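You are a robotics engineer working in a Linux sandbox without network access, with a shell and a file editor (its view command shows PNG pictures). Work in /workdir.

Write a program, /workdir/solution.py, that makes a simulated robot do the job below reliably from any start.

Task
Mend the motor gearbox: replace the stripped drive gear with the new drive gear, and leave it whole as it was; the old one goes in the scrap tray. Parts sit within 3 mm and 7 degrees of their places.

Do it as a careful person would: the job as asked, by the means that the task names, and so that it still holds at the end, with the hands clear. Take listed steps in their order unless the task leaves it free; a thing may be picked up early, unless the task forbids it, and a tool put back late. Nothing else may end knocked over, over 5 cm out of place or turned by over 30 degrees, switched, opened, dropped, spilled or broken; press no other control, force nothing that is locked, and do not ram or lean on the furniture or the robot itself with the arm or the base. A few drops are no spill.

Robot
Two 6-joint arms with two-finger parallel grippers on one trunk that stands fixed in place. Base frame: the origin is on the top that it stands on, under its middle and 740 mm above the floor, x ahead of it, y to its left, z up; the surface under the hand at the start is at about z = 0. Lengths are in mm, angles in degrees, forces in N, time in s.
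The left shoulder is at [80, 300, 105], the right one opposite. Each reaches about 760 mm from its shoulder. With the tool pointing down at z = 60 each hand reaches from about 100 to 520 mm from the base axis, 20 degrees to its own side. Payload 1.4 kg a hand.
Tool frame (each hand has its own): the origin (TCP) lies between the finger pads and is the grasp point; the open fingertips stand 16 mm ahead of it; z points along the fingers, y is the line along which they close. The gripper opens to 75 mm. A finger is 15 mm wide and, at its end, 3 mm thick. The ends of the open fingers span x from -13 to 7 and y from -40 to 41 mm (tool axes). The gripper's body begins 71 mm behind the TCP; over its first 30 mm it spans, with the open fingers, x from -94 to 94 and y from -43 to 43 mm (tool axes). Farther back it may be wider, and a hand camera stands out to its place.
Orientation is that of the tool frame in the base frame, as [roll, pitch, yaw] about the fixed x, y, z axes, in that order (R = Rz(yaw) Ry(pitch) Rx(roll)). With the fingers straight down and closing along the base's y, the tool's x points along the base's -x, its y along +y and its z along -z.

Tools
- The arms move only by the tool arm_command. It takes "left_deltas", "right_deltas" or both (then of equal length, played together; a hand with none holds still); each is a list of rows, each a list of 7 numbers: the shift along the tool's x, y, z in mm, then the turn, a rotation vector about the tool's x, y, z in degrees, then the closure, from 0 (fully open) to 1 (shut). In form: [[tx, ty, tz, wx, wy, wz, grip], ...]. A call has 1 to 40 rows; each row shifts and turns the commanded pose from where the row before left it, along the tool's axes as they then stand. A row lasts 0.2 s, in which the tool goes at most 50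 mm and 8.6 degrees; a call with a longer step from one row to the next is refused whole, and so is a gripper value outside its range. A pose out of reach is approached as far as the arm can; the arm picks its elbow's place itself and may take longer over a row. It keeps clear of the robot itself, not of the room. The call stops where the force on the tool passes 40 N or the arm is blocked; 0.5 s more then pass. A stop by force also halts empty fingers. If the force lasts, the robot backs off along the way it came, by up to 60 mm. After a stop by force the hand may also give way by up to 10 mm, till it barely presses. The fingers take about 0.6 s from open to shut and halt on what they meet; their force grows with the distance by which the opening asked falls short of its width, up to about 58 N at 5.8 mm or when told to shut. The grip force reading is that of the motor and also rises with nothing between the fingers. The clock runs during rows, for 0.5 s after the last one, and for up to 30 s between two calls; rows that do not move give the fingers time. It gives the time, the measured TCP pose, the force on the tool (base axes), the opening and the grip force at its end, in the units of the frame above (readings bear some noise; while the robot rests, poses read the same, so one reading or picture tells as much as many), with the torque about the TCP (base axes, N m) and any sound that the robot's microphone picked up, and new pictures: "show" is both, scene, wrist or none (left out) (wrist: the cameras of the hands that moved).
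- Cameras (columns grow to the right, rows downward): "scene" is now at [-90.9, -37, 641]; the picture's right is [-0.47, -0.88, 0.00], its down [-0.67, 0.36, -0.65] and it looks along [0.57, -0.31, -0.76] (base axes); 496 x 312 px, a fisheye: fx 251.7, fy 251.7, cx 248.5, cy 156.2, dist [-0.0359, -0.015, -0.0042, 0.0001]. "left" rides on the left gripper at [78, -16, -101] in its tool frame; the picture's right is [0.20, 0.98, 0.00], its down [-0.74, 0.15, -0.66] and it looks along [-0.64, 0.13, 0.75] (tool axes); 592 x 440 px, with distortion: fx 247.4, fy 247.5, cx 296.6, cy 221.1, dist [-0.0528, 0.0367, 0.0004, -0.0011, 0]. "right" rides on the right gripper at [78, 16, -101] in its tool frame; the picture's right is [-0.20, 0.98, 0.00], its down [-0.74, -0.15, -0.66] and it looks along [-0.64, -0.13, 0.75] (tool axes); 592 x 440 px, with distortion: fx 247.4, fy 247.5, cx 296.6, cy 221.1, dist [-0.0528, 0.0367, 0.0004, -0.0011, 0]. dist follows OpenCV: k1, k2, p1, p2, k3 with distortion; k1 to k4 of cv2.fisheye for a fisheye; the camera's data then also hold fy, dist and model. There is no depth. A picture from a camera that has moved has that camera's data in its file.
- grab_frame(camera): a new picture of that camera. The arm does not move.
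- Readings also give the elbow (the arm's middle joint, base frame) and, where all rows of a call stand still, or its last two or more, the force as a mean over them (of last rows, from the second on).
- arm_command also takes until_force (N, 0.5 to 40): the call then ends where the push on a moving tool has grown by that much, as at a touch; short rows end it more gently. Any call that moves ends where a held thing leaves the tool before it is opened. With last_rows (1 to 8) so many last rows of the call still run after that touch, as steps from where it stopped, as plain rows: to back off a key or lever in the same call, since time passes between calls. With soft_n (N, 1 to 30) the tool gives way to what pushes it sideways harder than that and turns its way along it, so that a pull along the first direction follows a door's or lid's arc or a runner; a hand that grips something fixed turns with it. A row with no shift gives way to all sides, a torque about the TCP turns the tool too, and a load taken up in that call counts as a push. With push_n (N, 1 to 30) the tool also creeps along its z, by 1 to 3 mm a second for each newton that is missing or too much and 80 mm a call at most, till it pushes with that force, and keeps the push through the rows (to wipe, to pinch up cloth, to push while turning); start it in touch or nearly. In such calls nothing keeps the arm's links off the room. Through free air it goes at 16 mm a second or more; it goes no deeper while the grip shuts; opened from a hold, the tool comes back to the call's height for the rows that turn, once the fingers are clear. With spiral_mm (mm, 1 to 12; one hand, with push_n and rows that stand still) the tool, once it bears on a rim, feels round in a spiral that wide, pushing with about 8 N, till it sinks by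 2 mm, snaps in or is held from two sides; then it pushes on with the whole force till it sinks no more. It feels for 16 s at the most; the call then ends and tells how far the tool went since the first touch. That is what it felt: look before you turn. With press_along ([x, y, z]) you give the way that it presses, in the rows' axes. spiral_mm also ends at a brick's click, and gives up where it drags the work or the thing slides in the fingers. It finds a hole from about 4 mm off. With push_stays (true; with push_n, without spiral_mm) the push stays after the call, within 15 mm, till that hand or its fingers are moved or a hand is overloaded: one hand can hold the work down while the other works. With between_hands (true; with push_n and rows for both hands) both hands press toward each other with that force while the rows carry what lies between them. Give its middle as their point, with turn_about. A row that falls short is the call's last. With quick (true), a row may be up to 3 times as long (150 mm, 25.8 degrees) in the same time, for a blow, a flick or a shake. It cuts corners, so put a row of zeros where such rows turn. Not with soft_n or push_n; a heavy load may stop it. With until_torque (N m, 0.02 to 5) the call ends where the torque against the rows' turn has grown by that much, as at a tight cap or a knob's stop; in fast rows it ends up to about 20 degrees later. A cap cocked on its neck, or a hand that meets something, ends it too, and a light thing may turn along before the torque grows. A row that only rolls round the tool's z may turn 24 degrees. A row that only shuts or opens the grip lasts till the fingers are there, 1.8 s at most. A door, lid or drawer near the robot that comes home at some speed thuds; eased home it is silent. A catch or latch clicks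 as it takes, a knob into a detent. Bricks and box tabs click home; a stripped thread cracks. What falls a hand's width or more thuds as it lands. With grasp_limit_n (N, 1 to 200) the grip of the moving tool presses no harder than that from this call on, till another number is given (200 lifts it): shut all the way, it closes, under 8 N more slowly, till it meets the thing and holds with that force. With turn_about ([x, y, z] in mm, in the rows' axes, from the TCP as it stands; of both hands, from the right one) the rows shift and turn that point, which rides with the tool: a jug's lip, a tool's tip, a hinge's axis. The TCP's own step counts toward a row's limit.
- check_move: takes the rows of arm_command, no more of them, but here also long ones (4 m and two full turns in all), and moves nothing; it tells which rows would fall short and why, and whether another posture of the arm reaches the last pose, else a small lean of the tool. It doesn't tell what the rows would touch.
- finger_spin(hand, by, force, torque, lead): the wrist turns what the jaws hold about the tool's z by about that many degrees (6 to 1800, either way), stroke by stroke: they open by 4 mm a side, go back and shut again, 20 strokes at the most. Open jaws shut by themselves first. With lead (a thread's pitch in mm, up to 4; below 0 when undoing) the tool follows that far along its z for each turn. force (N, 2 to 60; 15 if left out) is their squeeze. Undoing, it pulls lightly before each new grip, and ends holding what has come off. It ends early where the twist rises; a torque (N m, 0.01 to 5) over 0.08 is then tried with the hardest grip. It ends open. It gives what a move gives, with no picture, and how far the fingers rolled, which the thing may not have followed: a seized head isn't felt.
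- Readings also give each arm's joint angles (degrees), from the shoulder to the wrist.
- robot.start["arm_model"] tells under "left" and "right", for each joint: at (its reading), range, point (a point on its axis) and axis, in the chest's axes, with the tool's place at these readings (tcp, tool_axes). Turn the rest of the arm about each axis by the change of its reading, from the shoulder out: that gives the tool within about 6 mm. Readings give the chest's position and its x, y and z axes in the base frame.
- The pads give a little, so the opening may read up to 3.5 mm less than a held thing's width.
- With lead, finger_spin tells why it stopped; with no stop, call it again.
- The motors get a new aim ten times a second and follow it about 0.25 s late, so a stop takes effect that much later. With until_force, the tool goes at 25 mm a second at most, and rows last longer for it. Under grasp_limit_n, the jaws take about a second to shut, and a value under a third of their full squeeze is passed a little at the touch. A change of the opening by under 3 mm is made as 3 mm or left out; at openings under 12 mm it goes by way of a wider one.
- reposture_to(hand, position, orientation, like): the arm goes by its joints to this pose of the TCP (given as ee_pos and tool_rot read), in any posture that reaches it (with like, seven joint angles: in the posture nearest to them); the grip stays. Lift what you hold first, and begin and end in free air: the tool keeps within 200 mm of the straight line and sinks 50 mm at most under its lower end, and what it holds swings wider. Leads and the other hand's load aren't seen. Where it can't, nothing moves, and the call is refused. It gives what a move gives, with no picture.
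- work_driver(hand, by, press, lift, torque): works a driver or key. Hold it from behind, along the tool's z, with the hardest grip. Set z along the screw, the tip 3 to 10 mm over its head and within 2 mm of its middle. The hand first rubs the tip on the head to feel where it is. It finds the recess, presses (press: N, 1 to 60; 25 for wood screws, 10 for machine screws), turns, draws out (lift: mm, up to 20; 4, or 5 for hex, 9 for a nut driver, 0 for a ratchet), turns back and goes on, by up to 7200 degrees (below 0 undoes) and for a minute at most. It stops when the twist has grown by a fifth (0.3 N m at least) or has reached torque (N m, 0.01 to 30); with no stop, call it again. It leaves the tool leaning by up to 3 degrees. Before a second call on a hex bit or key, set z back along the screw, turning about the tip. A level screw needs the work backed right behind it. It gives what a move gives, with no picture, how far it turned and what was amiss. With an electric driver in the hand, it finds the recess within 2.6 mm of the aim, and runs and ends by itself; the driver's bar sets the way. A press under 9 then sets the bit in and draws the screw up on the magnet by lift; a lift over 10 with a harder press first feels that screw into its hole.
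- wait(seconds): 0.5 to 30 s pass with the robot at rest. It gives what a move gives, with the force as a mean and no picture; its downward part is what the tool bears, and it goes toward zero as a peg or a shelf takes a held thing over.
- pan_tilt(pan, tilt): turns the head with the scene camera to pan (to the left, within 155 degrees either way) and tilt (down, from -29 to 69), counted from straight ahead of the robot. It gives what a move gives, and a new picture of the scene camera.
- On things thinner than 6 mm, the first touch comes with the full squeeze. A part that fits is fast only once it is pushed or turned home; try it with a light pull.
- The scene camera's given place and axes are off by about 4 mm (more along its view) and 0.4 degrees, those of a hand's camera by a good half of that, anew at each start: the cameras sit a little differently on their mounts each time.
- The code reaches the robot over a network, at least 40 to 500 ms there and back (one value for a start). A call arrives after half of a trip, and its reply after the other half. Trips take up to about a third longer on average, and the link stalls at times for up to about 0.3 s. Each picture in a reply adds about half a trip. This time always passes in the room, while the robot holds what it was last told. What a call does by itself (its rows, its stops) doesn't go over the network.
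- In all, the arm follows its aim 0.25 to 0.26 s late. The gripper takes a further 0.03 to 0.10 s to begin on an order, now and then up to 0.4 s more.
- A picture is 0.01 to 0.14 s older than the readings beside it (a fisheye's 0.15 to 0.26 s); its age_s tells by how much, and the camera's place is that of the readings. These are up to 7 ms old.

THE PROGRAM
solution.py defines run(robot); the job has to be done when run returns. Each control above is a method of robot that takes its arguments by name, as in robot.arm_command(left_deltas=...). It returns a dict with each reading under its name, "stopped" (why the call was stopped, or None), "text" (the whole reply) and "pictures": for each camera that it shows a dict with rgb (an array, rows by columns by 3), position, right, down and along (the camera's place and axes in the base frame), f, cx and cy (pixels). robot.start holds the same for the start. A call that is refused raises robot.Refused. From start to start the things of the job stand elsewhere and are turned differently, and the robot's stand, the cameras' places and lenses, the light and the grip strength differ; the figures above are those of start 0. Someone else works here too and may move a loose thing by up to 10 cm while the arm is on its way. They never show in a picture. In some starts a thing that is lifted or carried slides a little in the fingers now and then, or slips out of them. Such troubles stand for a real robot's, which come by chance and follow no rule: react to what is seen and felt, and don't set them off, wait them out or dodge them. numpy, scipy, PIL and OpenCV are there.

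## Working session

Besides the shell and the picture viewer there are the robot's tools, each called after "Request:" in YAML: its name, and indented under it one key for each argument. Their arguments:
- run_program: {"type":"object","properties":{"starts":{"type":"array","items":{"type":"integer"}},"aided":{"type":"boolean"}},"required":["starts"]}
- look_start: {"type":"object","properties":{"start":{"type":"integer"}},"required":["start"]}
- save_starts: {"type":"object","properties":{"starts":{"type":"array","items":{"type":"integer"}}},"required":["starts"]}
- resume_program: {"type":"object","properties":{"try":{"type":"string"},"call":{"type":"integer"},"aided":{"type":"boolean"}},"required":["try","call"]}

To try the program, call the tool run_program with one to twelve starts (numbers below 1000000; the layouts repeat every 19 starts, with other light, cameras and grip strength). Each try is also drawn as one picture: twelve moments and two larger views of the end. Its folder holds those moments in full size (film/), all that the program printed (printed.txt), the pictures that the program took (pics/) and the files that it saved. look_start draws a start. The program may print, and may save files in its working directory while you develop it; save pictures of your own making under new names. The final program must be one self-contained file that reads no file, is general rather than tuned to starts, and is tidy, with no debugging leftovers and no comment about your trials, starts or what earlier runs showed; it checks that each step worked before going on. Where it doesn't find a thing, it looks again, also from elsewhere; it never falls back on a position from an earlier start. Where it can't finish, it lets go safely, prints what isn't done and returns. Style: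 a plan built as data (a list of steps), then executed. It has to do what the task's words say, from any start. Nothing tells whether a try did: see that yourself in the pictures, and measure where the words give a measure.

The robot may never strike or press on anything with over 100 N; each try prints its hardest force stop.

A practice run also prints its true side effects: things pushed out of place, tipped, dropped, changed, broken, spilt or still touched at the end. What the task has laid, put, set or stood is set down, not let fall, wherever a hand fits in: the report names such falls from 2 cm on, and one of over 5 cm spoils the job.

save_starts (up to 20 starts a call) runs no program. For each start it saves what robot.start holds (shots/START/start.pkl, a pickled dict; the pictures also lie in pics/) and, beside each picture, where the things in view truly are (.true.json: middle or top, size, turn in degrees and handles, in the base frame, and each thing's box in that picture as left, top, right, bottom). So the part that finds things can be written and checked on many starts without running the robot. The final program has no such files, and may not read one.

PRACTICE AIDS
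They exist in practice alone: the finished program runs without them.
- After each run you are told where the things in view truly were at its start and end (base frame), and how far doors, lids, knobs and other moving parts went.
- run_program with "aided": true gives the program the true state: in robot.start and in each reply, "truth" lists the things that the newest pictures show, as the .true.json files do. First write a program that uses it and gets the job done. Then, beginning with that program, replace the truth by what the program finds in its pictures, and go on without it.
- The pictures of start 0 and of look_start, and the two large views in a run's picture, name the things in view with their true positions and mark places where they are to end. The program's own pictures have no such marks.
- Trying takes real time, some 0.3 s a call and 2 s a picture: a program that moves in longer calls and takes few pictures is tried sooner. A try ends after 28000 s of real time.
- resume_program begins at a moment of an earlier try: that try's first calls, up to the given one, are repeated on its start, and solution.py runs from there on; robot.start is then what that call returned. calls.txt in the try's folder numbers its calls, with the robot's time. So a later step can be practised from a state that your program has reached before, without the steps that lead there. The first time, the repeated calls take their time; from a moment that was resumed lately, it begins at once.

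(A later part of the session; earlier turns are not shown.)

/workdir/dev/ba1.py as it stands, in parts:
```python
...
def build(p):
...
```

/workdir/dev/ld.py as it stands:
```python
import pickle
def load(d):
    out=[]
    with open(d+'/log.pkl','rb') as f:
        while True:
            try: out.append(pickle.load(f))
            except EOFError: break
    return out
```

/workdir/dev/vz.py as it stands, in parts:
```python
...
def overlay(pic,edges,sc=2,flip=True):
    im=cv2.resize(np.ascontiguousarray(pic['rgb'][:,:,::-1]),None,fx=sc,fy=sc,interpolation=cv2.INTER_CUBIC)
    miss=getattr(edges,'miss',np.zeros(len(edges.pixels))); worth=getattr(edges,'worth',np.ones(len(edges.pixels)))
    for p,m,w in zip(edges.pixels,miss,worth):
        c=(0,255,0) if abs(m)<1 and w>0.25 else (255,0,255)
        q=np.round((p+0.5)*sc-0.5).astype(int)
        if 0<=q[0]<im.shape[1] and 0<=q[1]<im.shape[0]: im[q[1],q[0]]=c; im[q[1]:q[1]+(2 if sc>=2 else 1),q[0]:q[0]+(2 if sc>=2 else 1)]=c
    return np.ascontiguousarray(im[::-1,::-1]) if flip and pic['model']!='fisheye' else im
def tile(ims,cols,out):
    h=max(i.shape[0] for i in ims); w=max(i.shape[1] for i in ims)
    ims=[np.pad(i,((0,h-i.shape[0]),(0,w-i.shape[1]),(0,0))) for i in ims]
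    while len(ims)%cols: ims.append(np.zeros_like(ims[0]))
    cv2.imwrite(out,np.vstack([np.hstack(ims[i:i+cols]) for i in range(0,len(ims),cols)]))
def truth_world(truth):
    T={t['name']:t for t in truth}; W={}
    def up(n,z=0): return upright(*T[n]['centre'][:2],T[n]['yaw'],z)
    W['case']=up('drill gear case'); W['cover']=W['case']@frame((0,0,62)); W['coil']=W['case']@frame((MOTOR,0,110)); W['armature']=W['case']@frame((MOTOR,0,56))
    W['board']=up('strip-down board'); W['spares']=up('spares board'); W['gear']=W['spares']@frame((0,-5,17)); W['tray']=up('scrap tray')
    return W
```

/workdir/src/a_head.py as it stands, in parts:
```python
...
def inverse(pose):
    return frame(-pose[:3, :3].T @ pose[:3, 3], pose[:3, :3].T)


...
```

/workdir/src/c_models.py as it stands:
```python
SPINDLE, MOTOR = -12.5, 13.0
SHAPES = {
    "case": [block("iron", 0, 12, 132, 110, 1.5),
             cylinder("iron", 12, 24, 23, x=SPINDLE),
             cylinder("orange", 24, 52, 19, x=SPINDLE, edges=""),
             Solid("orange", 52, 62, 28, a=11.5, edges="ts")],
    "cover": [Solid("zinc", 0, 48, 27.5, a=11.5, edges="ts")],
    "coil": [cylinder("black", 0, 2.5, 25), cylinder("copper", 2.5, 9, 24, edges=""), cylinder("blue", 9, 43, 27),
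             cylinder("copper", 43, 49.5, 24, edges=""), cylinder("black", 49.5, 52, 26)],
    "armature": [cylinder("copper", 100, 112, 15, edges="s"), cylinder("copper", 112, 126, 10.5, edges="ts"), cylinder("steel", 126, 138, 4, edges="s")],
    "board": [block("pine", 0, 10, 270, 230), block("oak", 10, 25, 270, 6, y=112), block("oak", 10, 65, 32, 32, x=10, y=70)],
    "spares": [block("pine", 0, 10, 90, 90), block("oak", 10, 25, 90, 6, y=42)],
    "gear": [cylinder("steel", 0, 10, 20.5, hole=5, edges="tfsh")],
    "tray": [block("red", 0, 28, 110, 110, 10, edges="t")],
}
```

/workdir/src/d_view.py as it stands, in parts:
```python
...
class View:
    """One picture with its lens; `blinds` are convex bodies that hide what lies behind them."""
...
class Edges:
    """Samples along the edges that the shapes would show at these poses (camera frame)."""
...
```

View /workdir/start0/pics/000_scene.png

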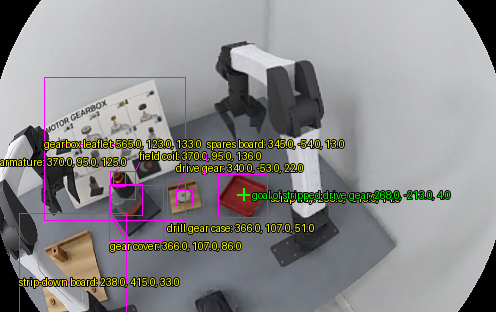

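```bash
cd /workdir; cat dev/e3.py; cat dev/ba.py dev/ba1.py; cat /tmp/k.py; ls runs/004_start0 runs/004_start0/pics | head -80
```

```text
def run(robot):
    L=Hand(robot,'left'); Rr=Hand(robot,'right')
    keep('start',robot.start)
    T={t['name']:t for t in robot.start['truth']}
    G=np.array(T['drill gear case']['centre']); B=np.array(T['strip-down board']['centre']); S=np.array(T['drive gear']['centre'])
    def around(H,c,az,d,z,pitch,tag,roll=0,show='wrist',**k):
        a=np.radians(az); H.go([c[0]-d*np.cos(a),c[1]-d*np.sin(a),z],toolR(az,pitch,roll),tag,show=show,**k)
    ab=L.az(B)
    around(L,B,ab,-10,130,88,'board')
    around(L,B,ab,-60,100,88,'board',roll=30)
    around(L,B,ab,0,60,80,'board',roll=-30)
    around(L,B,ab,-20,120,60,'board')
    around(L,B,ab,-40,200,70,'board',grip=1)
    around(L,B,ab,-90,230,60,'board',grip=0.5)
    around(L,B,ab-20,-20,160,75,'board',grip=0)
    az=L.az(G)
    around(L,G,az,110,160,75,'gb')
    around(L,G,az,90,100,85,'gb')
    around(L,G,az+20,90,120,65,'gb')
    around(L,G,az-20,90,130,65,'gb')
    around(L,G,az,70,170,50,'gb')
    around(L,G,az,70,240,60,'gb')
    around(L,G,az,10,245,62,'gb')
    around(L,G,az,80,230,65,'gb',roll=25)
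    around(L,G,az,80,160,65,'step')
    p0=L.p.copy(); u=np.array([np.cos(np.radians(az)),np.sin(np.radians(az)),0]); v=np.array([-u[1],u[0],0]); w=np.array([0,0,1.])
    for d in (u,v,w):
        for k in (1,2,3,5,4,3,2,0,-2,0):
            L.go(p0+d*k,None,'step',show='wrist' if k in (2,5,0,-2) else 'none')
    L.go([350,330,180],toolR(0,70),'x',show='none')
    around(Rr,S,Rr.az(S),0,100,90,'spare')
    around(Rr,S,Rr.az(S),-20,55,85,'spare',roll=30)
    around(Rr,S,Rr.az(S),0,55,60,'spare')
    around(Rr,S,Rr.az(S),0,150,70,'spare')
    az=Rr.az(G)
    around(Rr,G,az,110,160,70,'gb')
    around(Rr,G,az,90,90,70,'gb')
    around(Rr,G,az,80,90,45,'gb')
    around(Rr,G,az,70,170,45,'gb')
    around(Rr,G,az,80,240,50,'gb')
    Rr.go([300,-230,250],toolR(20,55),'x',show='none')
    if abs(G[0]-366)<2 and abs(G[1]-107)<2:
        L.go([400,300,140],toolR(0,70),'x',show='none')
        for pitch in (100,90,80,70,60,50,40,30):
            for z in (25,70,110,150,200,250):
                p,R=L.p.copy(),L.R.copy()
                rs=[r for r in range(100,500,10) if L.kin.ik(np.array([60+r,300,z]),toolR(0,pitch),margin=2)[1]<1]
                if not rs: continue
                r0=min(rs[-1],380)
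                rows=L.rows(np.array([60+r0,300,z]),toolR(0,pitch),1000,1000); rows+=L.rows(np.array([60+100,300,z]),toolR(0,pitch),10,1000)
                L.p,L.R=p,R
                t=robot.check_move(left_deltas=rows)
                print('CHECK',pitch,z,r0,rs[0],t['text'][:260].replace('\n',' | '))
from vz import *
import pickle
class Img: pass
def raw(shapes):
    return np.array([[*s.centre,*s.half,s.r,s.z0,s.z1,s.hole] for sh in shapes for s in sh])
def bundle(imgs,build,par,free,objs,iters=(3,2,1.3,1,0.8,0.8),lens=False,verbose=True):
    """imgs: .pic .view .cam (4x4) .bodies [(shape name, obj key, offset name or None)], objs: key -> dict(pose, basis(6xk), sigma, x)
       build(par) -> (SHAPES, offsets)"""
    free=list(free); keys=list(objs); oi={}; n=len(free)
    for k in keys: oi[k]=n; n+=objs[k]['basis'].shape[1]; objs[k].setdefault('x',np.zeros(objs[k]['basis'].shape[1]))
    lk={}
    if lens:
        for im in imgs:
            if im.lens not in lk: lk[im.lens]=n; n+=3
    ng=n; par0=dict(par)
    def opose(k,dx=0): o=objs[k]; return o['pose']@nudge(o['basis']@(o['x']+dx))
    for spread in iters:
        SH,OF=build(par); dS=[]
        for f in free:
            q=dict(par); q[f]+=0.01; dS.append(build(q))
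        H=np.zeros((ng,ng)); g=np.zeros(ng); keepers=[]; tot=0; cnt=0
        for im in imgs:
            shapes=[SH[b[0]] for b in im.bodies]; back=inverse(im.cam)
            def poses_(OF=OF,key=None,dx=0): return [(inverse(im.mount) if b[1] in im.held else back)@opose(b[1],dx if b[1]==key else 0)@(OF[b[2]] if b[2] else np.eye(4)) for b in im.bodies]
            poses=poses_(); e=Edges(im.view,shapes,poses); off,worth=e.match(im.view,spread); N=len(off)
            G=np.einsum('ni,nij->nj',e.normal,e.slopes)
            J=np.zeros((N,ng)); 
            heldb=np.array([b[1] in im.held for b in im.bodies])[e.body]
            Jc=-np.c_[G,np.radians(np.cross(e.points,G))]*(~heldb)[:,None]
            def dpose(new):
                D=np.array([a@inverse(b) for a,b in zip(new,poses)])[e.body]
                return np.einsum('nj,nj->n',G,np.einsum('nij,nj->ni',D[:,:3,:3],e.points)+D[:,:3,3]-e.points)/0.01
            for k in set(b[1] for b in im.bodies):
                m=objs[k]['basis'].shape[1]
                for j in range(m): J[:,oi[k]+j]=dpose(poses_(key=k,dx=0.01*np.eye(m)[j]))
            R0=raw(shapes); start=np.cumsum([0]+[len(s) for s in shapes]); si=start[e.body]+e.table[:,8].astype(int); t=e.table
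            Gl=np.einsum('nj,njk->nk',G,np.array(poses)[e.body][:,:3,:3]); out=np.c_[np.cos(t[:,2]),np.sin(t[:,2])]; zf=(t[:,5]-R0[si,5])/(R0[si,6]-R0[si,5]); go=(Gl[:,:2]*out).sum(1)
            D=np.c_[Gl[:,0],Gl[:,1],Gl[:,0]*t[:,0],Gl[:,1]*t[:,1],go*(t[:,6]!=2),Gl[:,2]*(1-zf),Gl[:,2]*zf,go*(t[:,6]==2)]
            for j,(S2,O2) in enumerate(dS):
                dr=(raw([S2[b[0]] for b in im.bodies])-R0)/0.01
                if np.abs(dr).max()>1e-6: J[:,j]+=(D*dr[si]).sum(1)
                if any(np.abs(O2[k]-OF[k]).max()>1e-9 for k in OF): J[:,j]+=dpose(poses_(O2))
            if lens:
                J[:,lk[im.lens]]=(e.normal*(e.pixels-im.view.centre)).sum(1)/im.view.focal[0]; J[:,lk[im.lens]+1:lk[im.lens]+3]=e.normal
            _,line=np.unique(t[:,6:9]@(1,1000,10),return_inverse=True)
            share=e.length/(4+np.bincount(line,e.length)[line]/12)
            w=share*worth/(1+(off/(0.9*spread))**2)**2/0.25
            Hc=Jc.T@(Jc*w[:,None])+np.diag([0.02]*3+[0.3]*3); Hx=Jc.T@(J*w[:,None]); gc=Jc.T@(w*off); Hi=np.linalg.inv(Hc)
            H+=J.T@(J*w[:,None])-Hx.T@Hi@Hx; g+=J.T@(w*off)-Hx.T@Hi@gc; keepers.append((Hi,Hx,gc))
            e.miss,e.worth,e.weight=off,worth,w; im.edges=e; im.cov=Hi; im.info=Hc; im.gain=np.linalg.norm(G,axis=1); tot+=(w*off**2).sum(); cnt+=w.sum()
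        for j,f in enumerate(free): H[j,j]+=1/4; g[j]+=(par0[f]-par[f])/4
        for k in keys:
            o=objs[k]; m=len(o['x']); s=slice(oi[k],oi[k]+m); H[s,s]+=np.diag(1/o['sigma']**2); g[s]-=o['x']/o['sigma']**2
        for k in lk: H[lk[k]:lk[k]+3,lk[k]:lk[k]+3]+=np.eye(3)*0.2
        C=np.linalg.inv(H); d=C@g
        for j,f in enumerate(free): par[f]+=d[j]
        for k in keys: objs[k]['x']=objs[k]['x']+d[oi[k]:oi[k]+len(objs[k]['x'])]
        for im,(Hi,Hx,gc) in zip(imgs,keepers):
            im.cam=im.cam@nudge(Hi@(gc-Hx@d))
            if lens: im.view.focal=im.view.focal+d[lk[im.lens]]; im.view.centre=im.view.centre+d[lk[im.lens]+1:lk[im.lens]+3]
        if verbose: print('spread',spread,'rms',round(np.sqrt(tot/cnt),3),'weight',round(cnt))
    if verbose:
        print(', '.join(f'{f}={par[f]:.2f}±{np.sqrt(C[j,j]):.2f}' for j,f in enumerate(free)))
        for k in lk:
            im=[i for i in imgs if i.lens==k][0]; print(k,im.view.focal,im.view.centre,np.sqrt(np.diag(C)[lk[k]:lk[k]+3]))
    return par
def report(imgs,build,par):
    SH,_=build(par); acc={}
    for im in imgs:
        e=im.edges
        for i in range(len(e.miss)):
            t=e.table[i]; k=(im.bodies[int(t[7])][0],int(t[8]),'tfhs'[int(t[6])]); acc.setdefault(k,[]).append((e.miss[i],e.worth[i],e.length[i]))
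    for k in sorted(acc):
        a=np.array(acc[k]); ok=(np.abs(a[:,0])<1)&(a[:,1]>0.25)
        print(k,'n',len(a),'ok %.2f'%np.average(ok,weights=a[:,2]),'rms %.2f'%np.sqrt(np.mean(a[ok,0]**2)) if ok.any() else '',end=' | ')
    print()
FLAT=np.eye(6)[:,[0,1,5]]
from ba import *
par=dict(ph=12,pl=132,pw=110,sp=-12.5,colr=23,colh=24,orr=28,ora=11.5,cz=62,cr=27.5,ca=11.5,mo=13,f0r=25,f0h=2.5,b0=9,b1=43,br=27,f1=49.5,f1r=26,bore=18.5,wr=15,comr=10.5,comz=126,shr=4,
 bh=10,rh=25,rw=6,blx=9,bly=69,blw=30,blh=65,blr=5.5,sh=10,srw=6,gr=20.5,gh=5,gy=-5,py=-80,p1=-90,p2=-30,p3=30,p4=90,pr1=12,pr2=6.5,pr3=10.5,pr4=11,pz=16,tr=10,tw=110)
def build(p):
    P=type('P',(),p)
    S={"case":[block("iron",0,P.ph,P.pl,P.pw,1.5),cylinder("iron",P.ph,P.colh,P.colr,x=P.sp),cylinder("orange",P.colh,52,19,x=P.sp,edges=""),Solid("orange",52,P.cz,P.orr,a=P.ora,edges="ts")],
    "cover":[Solid("zinc",P.cz-62,48,P.cr,a=P.ca,edges="ts")],
    "coil":[cylinder("black",0,P.f0h,P.f0r),cylinder("copper",P.f0h,P.b0,24,edges=""),cylinder("blue",P.b0,P.b1,P.br),cylinder("copper",P.b1,P.f1,24,edges=""),cylinder("black",P.f1,52,P.f1r,hole=P.bore,edges='tfsh')],
    "armature":[cylinder("copper",100,112,P.wr,edges="s"),cylinder("copper",112,P.comz,P.comr,edges="ts"),cylinder("steel",P.comz,138,P.shr,edges="s")],
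    "board":[block("pine",0,P.bh,270,230),block("oak",P.bh,P.rh,270,P.rw,y=115-P.rw/2),block("oak",P.bh,P.blh,P.blw,P.blw,x=P.blx,y=P.bly),cylinder("oak",P.blh-1,P.blh+.01,P.blr+1,x=P.blx,y=P.bly,hole=P.blr,edges='h')]+[cylinder('oak',P.bh,P.pz,p['pr%d'%i],x=p['p%d'%i],y=P.py) for i in (1,2,3,4)],
    "spares":[block("pine",0,P.sh,90,90),block("oak",P.sh,25,90,P.srw,y=45-P.srw/2)],
    "gear":[cylinder("steel",0,10,P.gr,hole=P.gh,edges="tfsh")],
    "tray":[block("red",0,28,P.tw,P.tw,P.tr,edges="t")]}
    return S,dict(cover=frame((0,0,62)),coil=frame((P.mo,0,110)),armature=frame((P.mo,0,56)),gear=frame((0,P.gy,17)))
if __name__=='__main__':
    imgs=[]; objs={}; rng=np.random.default_rng(0); SH,OF=build(par)
    for run in ('003_start2','004_start0','004_start5','004_start14'):
        L=load('../runs/'+run); W=truth_world(L[4][1]['truth']); last={}
        for k in ('case','board','spares','tray'): objs[run+k]=dict(pose=W[k],basis=FLAT,sigma=np.array([.3,.3,.3]))
        for i,(tag,r) in enumerate(L):
            if tag in('start','leaf','fing'): continue
            for side,p in r['pictures'].items():
                im=Img(); im.run,im.i,im.tag,im.side,im.r,im.pic=run,i,tag,side,r,p; im.lens=run+side; im.held=()
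                C=campose(p); T=toolpose(r,side); M=inverse(T)@C; im.mount=M; im.view=View(p,crude_blinds(M,r[side+'_grip_width']))
                im.bodies=[('case',run+'case',None),('cover',run+'case','cover'),('coil',run+'case','coil'),('armature',run+'case','armature'),('board',run+'board',None),('spares',run+'spares',None),('gear',run+'spares','gear'),('tray',run+'tray',None)]
                Ws=[objs[b[1]]['pose']@(OF[b[2]] if b[2] else np.eye(4)) for b in im.bodies]; shapes=[SH[b[0]] for b in im.bodies]
                place=lambda x:(lambda b:[b@w for w in Ws])(inverse(T@nudge(x)@M))
                m=last.get(side,np.zeros(6)); cov=np.diag([8,8,8,2.5,2.5,2.5] if side not in last else [6,6,6,1,1,1])**2.
                f=refine(im.view,shapes,place,m,cov,range(6),search(im.view,shapes,place,m,cov,range(6),rng))
                q=f.found@f.shown/f.shown.sum()
                if q<0.4: print('bad',run,i,q); continue
                last[side]=f.values; im.cam=T@nudge(f.values)@M; imgs.append(im)
    free=[k for k in par if k not in ('pl','pw')]
    bundle(imgs,build,par,free,objs,iters=(3,3,2,2,1.3,1,0.8,0.8))
    report(imgs,build,par)
    bundle(imgs,build,par,free,objs,iters=(1,0.8,0.8),lens=True)
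    pickle.dump((imgs,par,objs),open('/tmp/ba1.pkl','wb')) if 0 else None
    pickle.dump([(im.run,im.i,im.tag,im.side,{k:v for k,v in im.r.items() if k!='pictures'},campose(im.pic),im.cam,im.cov) for im in imgs],open('ba1.pkl','wb'))
    for k in objs: print(k,objs[k]['x'])
    sel=[imgs[i] for i in (3,15,17,20,23,24)]
    tile([overlay(im.pic,im.edges,2)[150:,250:900] for im in sel],3,'/tmp/a.png')
import sys; sys.path.insert(0,'/workdir/dev')
from vz import *; import pickle
from kin import Kin
from scipy.optimize import least_squares
D=pickle.load(open('ba1.pkl','rb'))
st=pickle.load(open('../shots/0/start.pkl','rb'))
MN={'left':frame((78,-16,-99.5),Rotation.from_euler('xyz',[-41.05,0,78.28],degrees=True).as_matrix()),'right':frame((78,16,-99.5),Rotation.from_euler('xyz',[-41.05,0,101.72],degrees=True).as_matrix())}
idx=[0,1,3,4,5,6]
for run in ('003_start2','004_start0','004_start5','004_start14'):
  st=pickle.load(open('../shots/%s/start.pkl'%run.split('start')[1],'rb'))
  for side in ('left','right'):
    K=Kin(st['arm_model'][side],np.array(st['chest position'])); S=[d for d in D if d[0]==run and d[3]==side]
    def fkf(q): p,R=K.fk(q); return frame(p,R)
    Q=[np.array(d[4][side+'_joint angles'])[idx] for d in S]; T=[toolpose(d[4],side) for d in S]
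    def grav(q):
        p,R,pts,axs=K.fk(q,True)
        m=[(pts[1]+pts[2])/2,(pts[2]+pts[3])/2,pts[4],p-R[:,2]*100]; w=[1.3,1.0,0.6,0.8]; first=[1,2,3,5]
        return np.array([sum(wi*9.81e-3*np.cross(mi-pts[j],-UP)@axs[j] for mi,wi,f in zip(m,w,first) if f>=j) for j in range(6)])
    Gv=[grav(q) for q in Q]
    def errs(x):
        out=[]
        for d,q,t,g in zip(S,Q,T,Gv):
            dq=x[:6].copy(); dq[1:4]+=x[12:15]*g[1:4]
            tt=fkf(q+dq)@inverse(fkf(q))@t
            E=inverse(tt@MN[side]@nudge(x[6:12]))@d[6]; out.append(np.r_[E[:3,3],turn_of(E[:3,:3])])
        return np.array(out)
    Ls=[np.linalg.cholesky(np.linalg.inv(d[7]*4+np.diag([.3,.3,.3,.1,.1,.1])**2)).T for d in S]
    f=lambda x:np.r_[np.concatenate([l@e for l,e in zip(Ls,errs(x))]),x[:6]/3,x[6:9]/2,x[9:12]/.3,x[12:]/.3]
    s=least_squares(f,np.zeros(15)); x=s.x
    print(run,side,'dq',x[:6],'mount',x[6:12],'flex',x[12:],'rms',errs(x).std(0))
    if run=='004_start0':
        print(' fk-read',np.array([fkf(q)[:3,3]-t[:3,3] for q,t in zip(Q,T)]).std(0))
        for d,e,q,t in zip(S,errs(x),Q,T):
            # joint space residual
            p,R,pts,axs=K.fk(q,True); c=d[6]; J=np.vstack([np.radians(np.cross(axs,c[:3,3]-pts)).T,axs.T]); ew=np.r_[c[:3,:3]@e[:3],c[:3,:3]@e[3:]]
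            print('  ',d[1],d[2],q,'world',ew,'joint',np.linalg.solve(J,ew),'camread',(inverse(t)@d[5])[:3,3])
runs/004_start0:
calls.txt
film
film.png
log.pkl
pics
printed.txt
solution.py

runs/004_start0/pics:
000_left.json
000_left.png
000_right.json
000_right.png
000_scene.json
000_scene.png
001_left.json
001_left.png
002_left.json
002_left.png
003_left.json
003_left.png
005_left.json
005_left.png
006_left.json
006_left.png
007_left.json
007_left.png
008_left.json
008_left.png
010_left.json
010_left.png
011_left.json
011_left.png
012_left.json
012_left.png
014_left.json
014_left.png
015_left.json
015_left.png
016_left.json
016_left.png
017_left.json
017_left.png
019_left.json
019_left.png
020_left.json
020_left.png
022_left.json
022_left.png
025_left.json
025_left.png
028_left.json
028_left.png
029_left.json
029_left.png
030_left.json
030_left.png
031_left.json
031_left.png
034_left.json
034_left.png
036_left.json
036_left.png
040_left.json
040_left.png
041_left.json
041_left.png
042_left.json
042_left.png
043_left.json
043_left.png
045_left.json
045_left.png
048_left.json
048_left.png
051_left.json
051_left.png
052_left.json
052_left.png
```

```bash
cd /workdir/dev; export OMP_NUM_THREADS=1; python /tmp/k.py
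```

```text
003_start2 left dq [-0.15  0.98  0.37 -4.97 -3.31  0.44] mount [ -0.79 -10.84 -22.62   2.26   0.79   0.84] flex [-0.   -0.45  1.05] rms [8.2  1.64 1.22 0.33 0.47 0.41]
003_start2 right dq [ 0.02  0.34  2.24 -1.83  2.35 -0.33] mount [ 7.18  1.45 -3.61 -0.28  0.06 -0.43] flex [-0.03 -0.34 -0.49] rms [0.78 0.53 1.33 0.21 0.08 0.12]
004_start0 left dq [ 4.22 -5.57  6.19 -4.7   3.73  5.03] mount [ 5.78  7.2   1.52  1.37 -1.1  -1.19] flex [ 0.38 -0.52  0.83] rms [7.15 3.46 2.41 0.61 0.4  0.62]
 fk-read [0.2  0.21 0.19]
   1 board [-32.4  -2.6 105.7  74.7  90.3   0.9] world [-8.28 14.33 -0.78 -1.57 -0.87  0.19] joint [-4.22  0.2   0.12 -0.22 -1.94 -3.97] camread [ 78.25 -16.49 -99.64]
   2 board [-29.    6.4 103.4  68.7  90.2 -25.5] world [-14.71  16.26  -6.5   -1.86  -2.06   0.4 ] joint [-4.88 -1.46  2.23 -1.69 -2.74 -4.41] camread [ 78.04 -16.87 -99.57]
   3 board [-38.3 -12.8 128.4  52.7  87.8  24.1] world [-4.49 16.17  3.8  -1.33  0.12 -0.2 ] joint [-4.27  2.12 -2.02  0.98 -1.86 -4.18] camread [ 78.9  -16.43 -99.08]
   4 board [-32.8 -27.5 129.4  49.1  90.6   0.4] world [-6.92 12.83  2.38 -0.19  1.02  0.1 ] joint [-4.27  1.01 -0.93  0.84 -1.68 -3.84] camread [ 78.97 -16.72 -99.89]
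   5 board [-33.  -11.3  97.7  73.7  89.9   0.1] world [-7.9  16.17 -0.8  -0.48 -0.27 -0.07] joint [-4.6   0.42 -0.11 -0.26 -2.11 -4.2 ] camread [ 78.63 -16.52 -99.54]
   6 board [-32.8  -7.8  90.2  68.5  90.2  -0.2] world [-3.48 13.94 -1.86  1.17  0.98  0.45] joint [-2.48  0.93 -0.4  -0.36  0.33 -2.51] camread [ 78.9  -16.61 -99.63]
   7 board [-31.2 -12.3 106.7  70.9  85.6 -17. ] world [-9.54 14.1  -1.67 -0.68 -0.86  0.12] joint [-4.71 -0.36  0.42 -0.12 -2.15 -4.19] camread [ 78.5  -16.77 -99.37]
   8 gb [ 32.   -8.1 103.2  70.7  89.9  -0.2] world [-3.53 -2.18  0.45 -0.86  0.49 -0.04] joint [ 0.48 -0.42  0.35  0.02 -0.85  0.67] camread [ 78.25 -16.85 -99.3 ]
   9 gb [ 32.1   4.7 103.8  66.2  90.    0. ] world [-2.52  0.09 -0.22 -1.64  0.52  0.11] joint [-0.26 -0.73  0.85 -0.55 -1.67  0.01] camread [ 77.99 -16.46 -99.33]
   10 gb [ 41.2 -10.  115.3  52.8 101.4  26.7] world [ 0.59 -6.66  3.12  0.77  1.73  0.15] joint [ 0.77  2.32 -2.24  1.94 -0.18  1.08] camread [ 78.54 -16.46 -99.47]
   11 gb [ 23.2 -10.6 113.7  54.6  78.4 -26.3] world [-3.14  2.28 -2.27 -1.24 -0.96 -0.19] joint [-0.47 -1.78  1.6  -1.12 -0.95 -0.33] camread [ 78.52 -16.6  -99.54]
   12 gb [ 32.  -21.3 117.5  44.2  89.6   0. ] world [-0.6  -1.84  0.74  1.05 -0.44  0.07] joint [ 1.11  0.26 -0.46  0.38  1.62  0.19] camread [ 78.56 -16.51 -99.68]
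   13 gb [32.1 -9.1 88.7 70.3 89.9 -0.1] world [-0.88 -2.04 -0.88  0.06 -0.58 -0.23] joint [ 0.76 -0.24  0.3  -0.51  0.58  0.27] camread [ 78.17 -16.39 -99.29]
   14 gb [32.4  6.3 71.5 73.9 90.2  0.2] world [-0.03  2.72 -3.38 -0.48 -1.06 -0.35] joint [-0.27 -1.42  2.21 -1.95 -0.16 -0.62] camread [ 78.82 -16.52 -99.37]
   15 gb [ 36.5  -6.8  87.5  73.7  91.6 -20.6] world [-2.47  0.11 -3.65 -0.91 -0.43 -0.36] joint [ 0.22 -1.26  1.77 -1.39 -0.49  0.08] camread [ 78.35 -16.31 -99.44]
   16 step [ 32.7 -10.6 106.8  58.9  90.6   0.2] world [-2.   -1.6  -0.14 -0.03 -0.   -0.39] joint [ 0.67 -0.15  0.15 -0.02  0.1   0.27] camread [ 78.93 -16.28 -99.3 ]
   18 step [ 32.5 -10.5 106.8  58.8  90.3   0.2] world [-2.22 -2.02 -0.02 -0.06 -0.06 -0.3 ] joint [ 0.75 -0.19  0.14 -0.03  0.17  0.41] camread [ 78.74 -16.6  -99.45]
   20 step [ 32.5 -10.1 106.7  58.9  90.3   0.2] world [-1.92 -1.68 -0.43 -0.11 -0.11 -0.31] joint [ 0.64 -0.23  0.26 -0.18  0.11  0.31] camread [ 78.31 -16.38 -99.15]
   23 step [ 32.3 -10.2 106.8  58.8  90.2   0.1] world [-2.1  -2.38 -0.08  0.   -0.05 -0.21] joint [ 0.79 -0.11  0.1  -0.03  0.27  0.51] camread [ 78.48 -16.93 -99.42]
   24 step [ 32.3 -10.4 106.8  58.8  90.2   0.1] world [-2.11 -2.15 -0.1  -0.11 -0.09 -0.27] joint [ 0.74 -0.2   0.16 -0.09  0.16  0.44] camread [ 78.54 -16.77 -99.36]
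   25 step [ 32.3 -10.7 107.   58.8  90.2   0.1] world [-2.   -1.96  0.11 -0.05  0.04 -0.26] joint [ 0.68 -0.1   0.06  0.05  0.12  0.41] camread [ 78.57 -16.27 -99.59]
   26 step [ 32.3 -10.7 107.   58.8  90.2   0.1] world [-2.28 -1.8  -0.22 -0.11 -0.09 -0.27] joint [ 0.69 -0.27  0.24 -0.11  0.13  0.4 ] camread [ 78.65 -16.35 -99.52]
   28 step [ 31.8 -10.7 107.   58.8  90.   -0.2] world [-2.1  -1.92 -0.3  -0.07 -0.13 -0.21] joint [ 0.69 -0.24  0.23 -0.13  0.21  0.44] camread [ 78.64 -16.8  -99.15]
   30 step [ 31.1 -10.7 106.9  58.8  89.7  -0.8] world [-1.75 -1.61 -0.17 -0.08 -0.13 -0.26] joint [ 0.61 -0.22  0.18 -0.12  0.15  0.31] camread [ 78.18 -16.48 -99.27]
   33 step [ 31.5 -10.7 107.   58.8  89.8  -0.7] world [-1.13 -0.75 -0.2  -0.09 -0.05 -0.04] joint [ 0.27 -0.19  0.18 -0.09  0.05  0.23] camread [ 78.89 -16.22 -99.16]
   34 step [ 31.9 -10.7 107.   58.8  89.8  -0.3] world [-1.23 -0.98 -0.12 -0.15 -0.09 -0.02] joint [ 0.31 -0.22  0.18 -0.12  0.04  0.3 ] camread [ 78.2  -16.54 -99.47]
   35 step [ 32.4 -10.7 107.   58.8  89.8   0. ] world [-1.57 -1.58 -0.05 -0.14 -0.07 -0.06] joint [ 0.48 -0.19  0.14 -0.09  0.1   0.41] camread [ 78.5  -16.77 -99.22]
   36 step [ 32.2 -10.7 107.   58.8  89.8   0. ] world [-1.83 -1.84  0.06 -0.15 -0.06 -0.17] joint [ 0.59 -0.18  0.12 -0.06  0.09  0.42] camread [ 78.43 -16.75 -99.19]
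   38 step [ 32.2 -10.7 107.   58.8  89.8   0. ] world [-1.96 -1.79 -0.21 -0.14 -0.08 -0.16] joint [ 0.6  -0.24  0.22 -0.13  0.11  0.43] camread [ 78.54 -16.49 -99.35]
   40 step [ 32.3 -10.7 106.2  59.4  89.8   0. ] world [-1.86 -1.65 -0.36 -0.13 -0.09 -0.09] joint [ 0.55 -0.25  0.26 -0.16  0.14  0.44] camread [ 78.53 -16.8  -99.23]
   43 step [ 32.1 -10.7 106.2  59.3  89.8   0. ] world [-2.2  -1.54 -0.3  -0.12 -0.1  -0.29] joint [ 0.63 -0.3   0.28 -0.13  0.1   0.34] camread [ 78.68 -16.15 -99.41]
   44 step [ 32.2 -10.7 106.4  59.2  89.8   0. ] world [-1.92 -1.9  -0.31 -0.13 -0.07 -0.27] joint [ 0.65 -0.19  0.21 -0.14  0.1   0.38] camread [ 78.67 -16.43 -98.97]
   45 step [ 32.2 -10.7 107.1  58.7  89.8   0. ] world [-1.7  -1.56 -0.24 -0.13 -0.04 -0.17] joint [ 0.52 -0.19  0.19 -0.11  0.07  0.36] camread [ 78.69 -16.3  -98.98]
   46 step [ 32.2 -10.7 107.1  58.8  89.8   0. ] world [-1.7  -1.74 -0.32 -0.13 -0.04 -0.17] joint [ 0.56 -0.17  0.2  -0.13  0.08  0.39] camread [ 78.69 -16.3  -98.98]
004_start0 right dq [-0.14  1.22 -1.8   1.05  1.14  1.83] mount [-0.09  2.7  -3.9  -0.34 -0.14 -0.09] flex [0.01 0.14 0.3 ] rms [0.8  0.55 0.27 0.14 0.19 0.08]
 fk-read [0.28 0.22 0.21]
   48 spare [40.9 33.  66.9 79.7 89.7 -0.1] world [-0.74  1.4   0.29 -0.03 -0.06 -0.05] joint [ 0.21  0.08 -0.21  0.1   0.06  0.26] camread [ 77.97  17.44 -99.12]
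   49 spare [38.6 32.9 78.1 64.7 89.7 26.7] world [ 0.25  1.25  0.34 -0.35  0.1  -0.1 ] joint [ 0.13  0.38 -0.63  0.55  0.23  0.21] camread [ 78.47  17.7  -99.37]
   50 spare [ 41.3   8.  114.9  27.8  90.5   0.5] world [ 0.24 -0.62 -0.65 -0.02 -0.21 -0.2 ] joint [-0.1  -0.12  0.26 -0.28  0.18  0.01] camread [ 78.63  17.28 -99.57]
   51 spare [41.2 13.2 84.4 62.3 90.   0. ] world [-0.52  0.24  0.33  0.06 -0.19 -0.17] joint [ 0.06 -0.17  0.09 -0.09  0.16  0.19] camread [ 78.45  17.47 -99.3 ]
   52 gb [52.9 19.8 72.7 67.1 90.   0. ] world [ 0.09 -0.73 -0.32  0.    0.07  0.06] joint [-0.08 -0.11  0.25 -0.09 -0.1  -0.11] camread [ 78.18  17.62 -99.15]
   53 gb [53.  23.3 82.8 53.2 90.   0.2] world [-0.1   0.07  0.41 -0.17 -0.02 -0.05] joint [ 0.04  0.08 -0.18  0.23  0.15  0.04] camread [ 77.97  17.33 -99.34]
   54 gb [ 53.1   7.4 114.1  14.3  90.1   0.2] world [ 0.23 -0.3  -0.74 -0.02 -0.22  0.12] joint [ 0.03 -0.04  0.22 -0.29  0.07 -0.2 ] camread [ 78.68  17.75 -99.36]
   55 gb [53.   6.4 97.4 31.9 90.   0.1] world [ 0.47 -0.3  -0.13  0.03 -0.08  0.21] joint [-0.05 -0.03  0.06 -0.11 -0.15 -0.22] camread [ 78.65  17.05 -99.5 ]
   56 gb [53.  10.3 73.2 56.1 90.  -0.1] world [-1.09 -0.24 -1.18  0.28 -0.26  0.21] joint [ 0.16 -0.57  0.96 -0.77 -0.   -0.06] camread [ 78.75  17.8  -99.33]
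004_start5 left dq [-0.18  1.12 -2.93  1.29  0.49 -2.12] mount [ 0.75 -2.02 -0.02  0.27  0.47  0.44] flex [ 0.01  0.39 -0.24] rms [1.37 0.86 0.78 0.15 0.18 0.4 ]
004_start5 right dq [-0.45  2.9  -3.15  2.43  1.54  2.69] mount [-1.48  1.38 -6.28 -0.03  0.24  0.32] flex [-0.06  0.26  0.31] rms [0.92 0.76 0.77 0.26 0.25 0.16]
004_start14 left dq [-1.1  -0.24 -1.86  0.48 -1.17  0.2 ] mount [-4.14 -0.54 -4.34  0.4   0.18  0.43] flex [0.07 0.35 0.06] rms [1.32 0.75 1.09 0.22 0.17 0.35]
004_start14 right dq [ 0.73  0.45  0.3  -0.75  1.39  1.  ] mount [-1.35  0.48 -3.93  0.04 -0.48 -0.33] flex [-0.06  0.08 -0.1 ] rms [0.78 1.02 0.71 0.29 0.23 0.27]
```

```bash
cd /workdir/dev; export OMP_NUM_THREADS=1; cat > /tmp/t.py <<'E'
from ld import load
for run in ('003_start2','004_start0','004_start5','004_start14'):
    L=load('../runs/'+run); last={}
    print(run)
    for i,(tag,r) in enumerate(L):
        for t in r.get('truth',[]):
            k=(tuple(t['centre']),t['yaw'])
            if last.get(t['name'])!=k: print('  ',i,tag,t['name'],k)
            last[t['name']]=k
E
PYTHONPATH=. python /tmp/t.py; tail -30 ../runs/004_start0/printed.txt | cut -c1-300
```

```text
003_start2
   0 a drill gear case ((225.0, 62.0, 51.0), -57.0)
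   0 a drive gear ((372.0, -99.0, 22.0), -99.0)
   0 a armature ((232.0, 51.0, 125.0), -57.0)
   0 a field coil ((232.0, 51.0, 136.0), -57.0)
   0 a gear cover ((225.0, 62.0, 86.0), -57.0)
CHECK 70 25 380 100 left hand would fall short: row 20, 21, 22, 23, 24, 25, 26, 27, 28, 29 (row 20: the arm would meet the robot's body; short by 11.0 mm and 0.0 degrees; no clear posture reaches the last pose from here)
CHECK 70 70 380 100 left hand would fall short: row 21, 22, 23, 24, 25, 26, 27, 28, 29 (row 21: the arm would meet the robot's body; short by 6.0 mm and 0.0 degrees; no clear posture reaches the last pose from here; it does with the tool turned by [20.0, 21.0, 7.0] degrees about 
CHECK 70 110 380 100 left hand would fall short: row 25, 26, 27, 28, 29 (row 25: the arm would meet the robot's body; short by 4.0 mm and 0.0 degrees; no clear posture reaches the last pose from here; it does with the tool turned by [10.0, 11.0, 4.0] degrees about the base axes)
CHECK 70 150 380 100 every row is in reach
CHECK 70 200 380 120 left hand would fall short: row 29 (row 29: joint 4 at its end (1 is at the shoulder); short by 8.0 mm and 0.0 degrees; no clear posture reaches the last pose from here; it does with the tool turned by [0.0, -15.0, 0.0] degrees about the base axes)
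CHECK 70 250 320 240 left hand would fall short: row 14, 15, 16, 17, 18, 19, 20, 21, 22, 23 (row 14: joint 4 at its end (1 is at the shoulder); short by 11.0 mm and 0.0 degrees; no clear posture reaches the last pose from here; it does with the tool turned by [0.0, -30.0, 0.0] deg
CHECK 60 25 380 100 left hand would fall short: row 19, 20, 21, 22, 23, 24, 25, 26, 27, 28, 29 (row 19: the arm would meet the robot's body; short by 6.0 mm and 0.0 degrees; no clear posture reaches the last pose from here)
CHECK 60 70 380 100 left hand would fall short: row 19, 20, 21, 22, 23, 24, 25, 26, 27, 28, 29 (row 19: the arm would meet the robot's body; short by 11.0 mm and 0.0 degrees; no clear posture reaches the last pose from here; it does with the tool turned by [18.0, 21.0, 11.0] degr
CHECK 60 110 380 100 left hand would fall short: row 22, 23, 24, 25, 26, 27, 28, 29 (row 22: the arm would meet the robot's body; short by 11.0 mm and 0.0 degrees; no clear posture reaches the last pose from here; it does with the tool turned by [9.0, 11.0, 5.0] degrees about the 
CHECK 60 150 380 100 every row is in reach
CHECK 60 200 380 100 every row is in reach
CHECK 60 250 380 140 left hand would fall short: row 27, 28, 29 (row 27: joint 4 at its end (1 is at the shoulder); short by 8.0 mm and 0.0 degrees; no clear posture reaches the last pose from here; it does with the tool turned by [0.0, -15.0, 0.0] degrees about the base axes)
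CHECK 50 25 380 110 left hand would fall short: row 20, 21, 22, 23, 24, 25, 26, 27, 28, 29 (row 20: the arm would meet the robot's body; short by 9.0 mm and 0.0 degrees; no clear posture reaches the last pose from here)
CHECK 50 70 380 100 left hand would fall short: row 18, 19, 20, 21, 22, 23, 24, 25, 26, 27, 28, 29 (row 18: the arm would meet the robot's body; short by 8.0 mm and 0.0 degrees; no clear posture reaches the last pose from here)
CHECK 50 110 380 100 left hand would fall short: row 19, 20, 21, 22, 23, 24, 25, 26, 27, 28, 29 (row 19: the arm would meet the robot's body; short by 10.0 mm and 0.0 degrees; no clear posture reaches the last pose from here; it does with the tool turned by [16.0, 21.0, 14.0] degr
CHECK 50 150 380 100 left hand would fall short: row 25, 26, 27, 28, 29 (row 25: the arm would meet the robot's body; short by 9.0 mm and 0.0 degrees; no clear posture reaches the last pose from here; it does with the tool turned by [-8.0, 11.0, -7.0] degrees about the base axes)
CHECK 50 200 380 100 every row is in reach
CHECK 50 250 380 100 every row is in reach
CHECK 40 25 380 150 left hand would fall short: row 20, 21, 22, 23, 24, 25, 26, 27, 28, 29 (row 20: the arm would meet the robot's body; short by 5.0 mm and 0.0 degrees; no clear posture reaches the last pose from here)
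CHECK 40 70 380 130 left hand would fall short: row 18, 19, 20, 21, 22, 23, 24, 25, 26, 27, 28, 29 (row 18: the arm would meet the robot's body; short by 8.0 mm and 0.0 degrees; no clear posture reaches the last pose from here)
CHECK 40 110 380 100 left hand would fall short: row 18, 19, 20, 21, 22, 23, 24, 25, 26, 27, 28, 29 (row 18: the arm would meet the robot's body; short by 10.0 mm and 0.0 degrees; no clear posture reaches the last pose from here; it does with the tool turned by [14.0, 21.0, 16.0] 
CHECK 40 150 380 100 left hand would fall short: row 20, 21, 22, 23, 24, 25, 26, 27, 28, 29 (row 20: the arm would meet the robot's body; short by 4.0 mm and 0.0 degrees; no clear posture reaches the last pose from here; it does with the tool turned by [0.0, 15.0, 0.0] degrees abo
CHECK 40 200 380 100 every row is in reach
CHECK 40 250 380 100 every row is in reach
CHECK 30 25 380 260 left hand would fall short: row 18, 19, 20, 21, 22, 23, 24, 25, 26, 27, 28, 29 (row 18: joint 3 at its end (1 is at the shoulder); short by 11.0 mm and 0.0 degrees; no clear posture reaches the last pose from here)
CHECK 30 70 380 180 left hand would fall short: row 20, 21, 22, 23, 24, 25, 26, 27, 28, 29 (row 20: the arm would meet the robot's body; short by 9.0 mm and 0.0 degrees; no clear posture reaches the last pose from here)
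CHECK 30 110 380 150 left hand would fall short: row 18, 19, 20, 21, 22, 23, 24, 25, 26, 27, 28, 29 (row 18: the arm would meet the robot's body; short by 13.0 mm and 0.0 degrees; no clear posture reaches the last pose from here)
CHECK 30 150 380 120 left hand would fall short: row 18, 19, 20, 21, 22, 23, 24, 25, 26, 27, 28, 29 (row 18: the arm would meet the robot's body; short by 5.0 mm and 0.0 degrees; no clear posture reaches the last pose from here; it does with the tool turned by [0.0, 30.0, 0.0] deg
CHECK 30 200 380 100 every row is in reach
CHECK 30 250 380 100 every row is in reachTraceback (most recent call last):
  File "/tmp/t.py", line 7, in <module>
    k=(tuple(t['centre']),t['yaw'])
             ~^^^^^^^^^^
KeyError: 'centre'
```

```bash
cd /workdir/dev; export OMP_NUM_THREADS=1; sed -i "s/k=(tuple(t\['centre'\]),t\['yaw'\])/k=(tuple(t.get('centre',t.get('top',()))),t.get('yaw'))/" /tmp/t.py; PYTHONPATH=. python /tmp/t.py | grep -v -e armature -e coil -e cover -e leaflet
```

```text
003_start2
   0 a drill gear case ((225.0, 62.0, 51.0), -57.0)
   0 a drive gear ((372.0, -99.0, 22.0), -99.0)
   0 a scrap ((316.0, -274.0, 4.0), -126.0)
   0 a scrap tray ((316.0, -274.0, 14.0), -126.0)
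   0 a spares board ((377.0, -100.0, 13.0), -99.0)
   0 a strip-down board ((273.0, 369.0, 33.0), -81.0)
   9 board care tray ((385.0, 900.0, 14.0), -90.0)
004_start0
   0 start drill gear case ((366.0, 107.0, 51.0), -71.0)
   0 start drive gear ((340.0, -53.0, 22.0), -100.0)
   0 start scrap ((268.0, -213.0, 4.0), -56.0)
   0 start scrap tray ((268.0, -213.0, 14.0), -56.0)
   0 start strip-down board ((238.0, 415.0, 33.0), -88.0)
   0 start spares board ((345.0, -54.0, 13.0), -100.0)
004_start5
   0 start drill gear case ((340.0, 111.0, 51.0), -107.0)
   0 start drive gear ((331.0, -65.0, 22.0), -93.0)
   0 start scrap ((318.0, -229.0, 4.0), -80.0)
   0 start scrap tray ((318.0, -229.0, 14.0), -80.0)
   0 start strip-down board ((280.0, 402.0, 33.0), -105.0)
   0 start spares board ((336.0, -65.0, 13.0), -93.0)
004_start14
   0 start drill gear case ((405.0, 115.0, 51.0), -59.0)
   0 start drive gear ((367.0, -50.0, 22.0), -92.0)
   0 start scrap ((414.0, -214.0, 4.0), -77.0)
   0 start scrap tray ((414.0, -214.0, 14.0), -77.0)
   0 start strip-down board ((277.0, 389.0, 33.0), -91.0)
   0 start spares board ((372.0, -50.0, 13.0), -92.0)
```

```bash
cd /workdir/dev; export OMP_NUM_THREADS=1; cat > /tmp/t2.py <<'E'
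from vz import *; import pickle, json, glob
from ba1 import build, par
for n in range(19):
    T={}
    for f in glob.glob(f'../shots/{n}/pics/*.true.json'):
        d=json.load(open(f)); d=d if isinstance(d,list) else d.get('things',d)
        for t in d: T[t['name']]=t
    print(n,[(k,T[k].get('size')) for k in ('strip-down board','spares board','drill gear case','gear cover','field coil','armature','drive gear','scrap tray') if k in T])
D=pickle.load(open('ba1.pkl','rb'))
p=dict(par); p.update(bh=8.4,rh=23.8,rw=7.8,blx=7.8,bly=62,blw=29,blh=64.2,py=-78,p1=-94,p4=94)
SH,OF=build(p); ims=[]
for run in ('004_start0','003_start2','004_start5'):
    L=load('../runs/'+run); W=truth_world(L[4][1]['truth'])
    for d in [d for d in D if d[0]==run and d[2]=='board'][:6:2]:
        pic=L[d[1]][1]['pictures']['left']; v=View(pic); e=Edges(v,[SH['board']],[inverse(d[6])@W['board']])
        ims.append(overlay(pic,e,1))
tile(ims,3,'/tmp/a.png')
E
PYTHONPATH=. python /tmp/t2.py
```

```text
Traceback (most recent call last):
  File "/tmp/t2.py", line 1, in <module>
    from vz import *; import pickle, json, glob
    ^^^^^^^^^^^^^^^^
  File "/workdir/dev/vz.py", line 3, in <module>
    exec(compile(src,'src','exec'))
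    ~~~~^^^^^^^^^^^^^^^^^^^^^^^^^^^
  File "src", line 4, in <module>
    np.set_printoptions(suppress=True,linewidth=200,precision=2)
    ^^^^^^^^^^
ModuleNotFoundError: No module named 'cv2'
```

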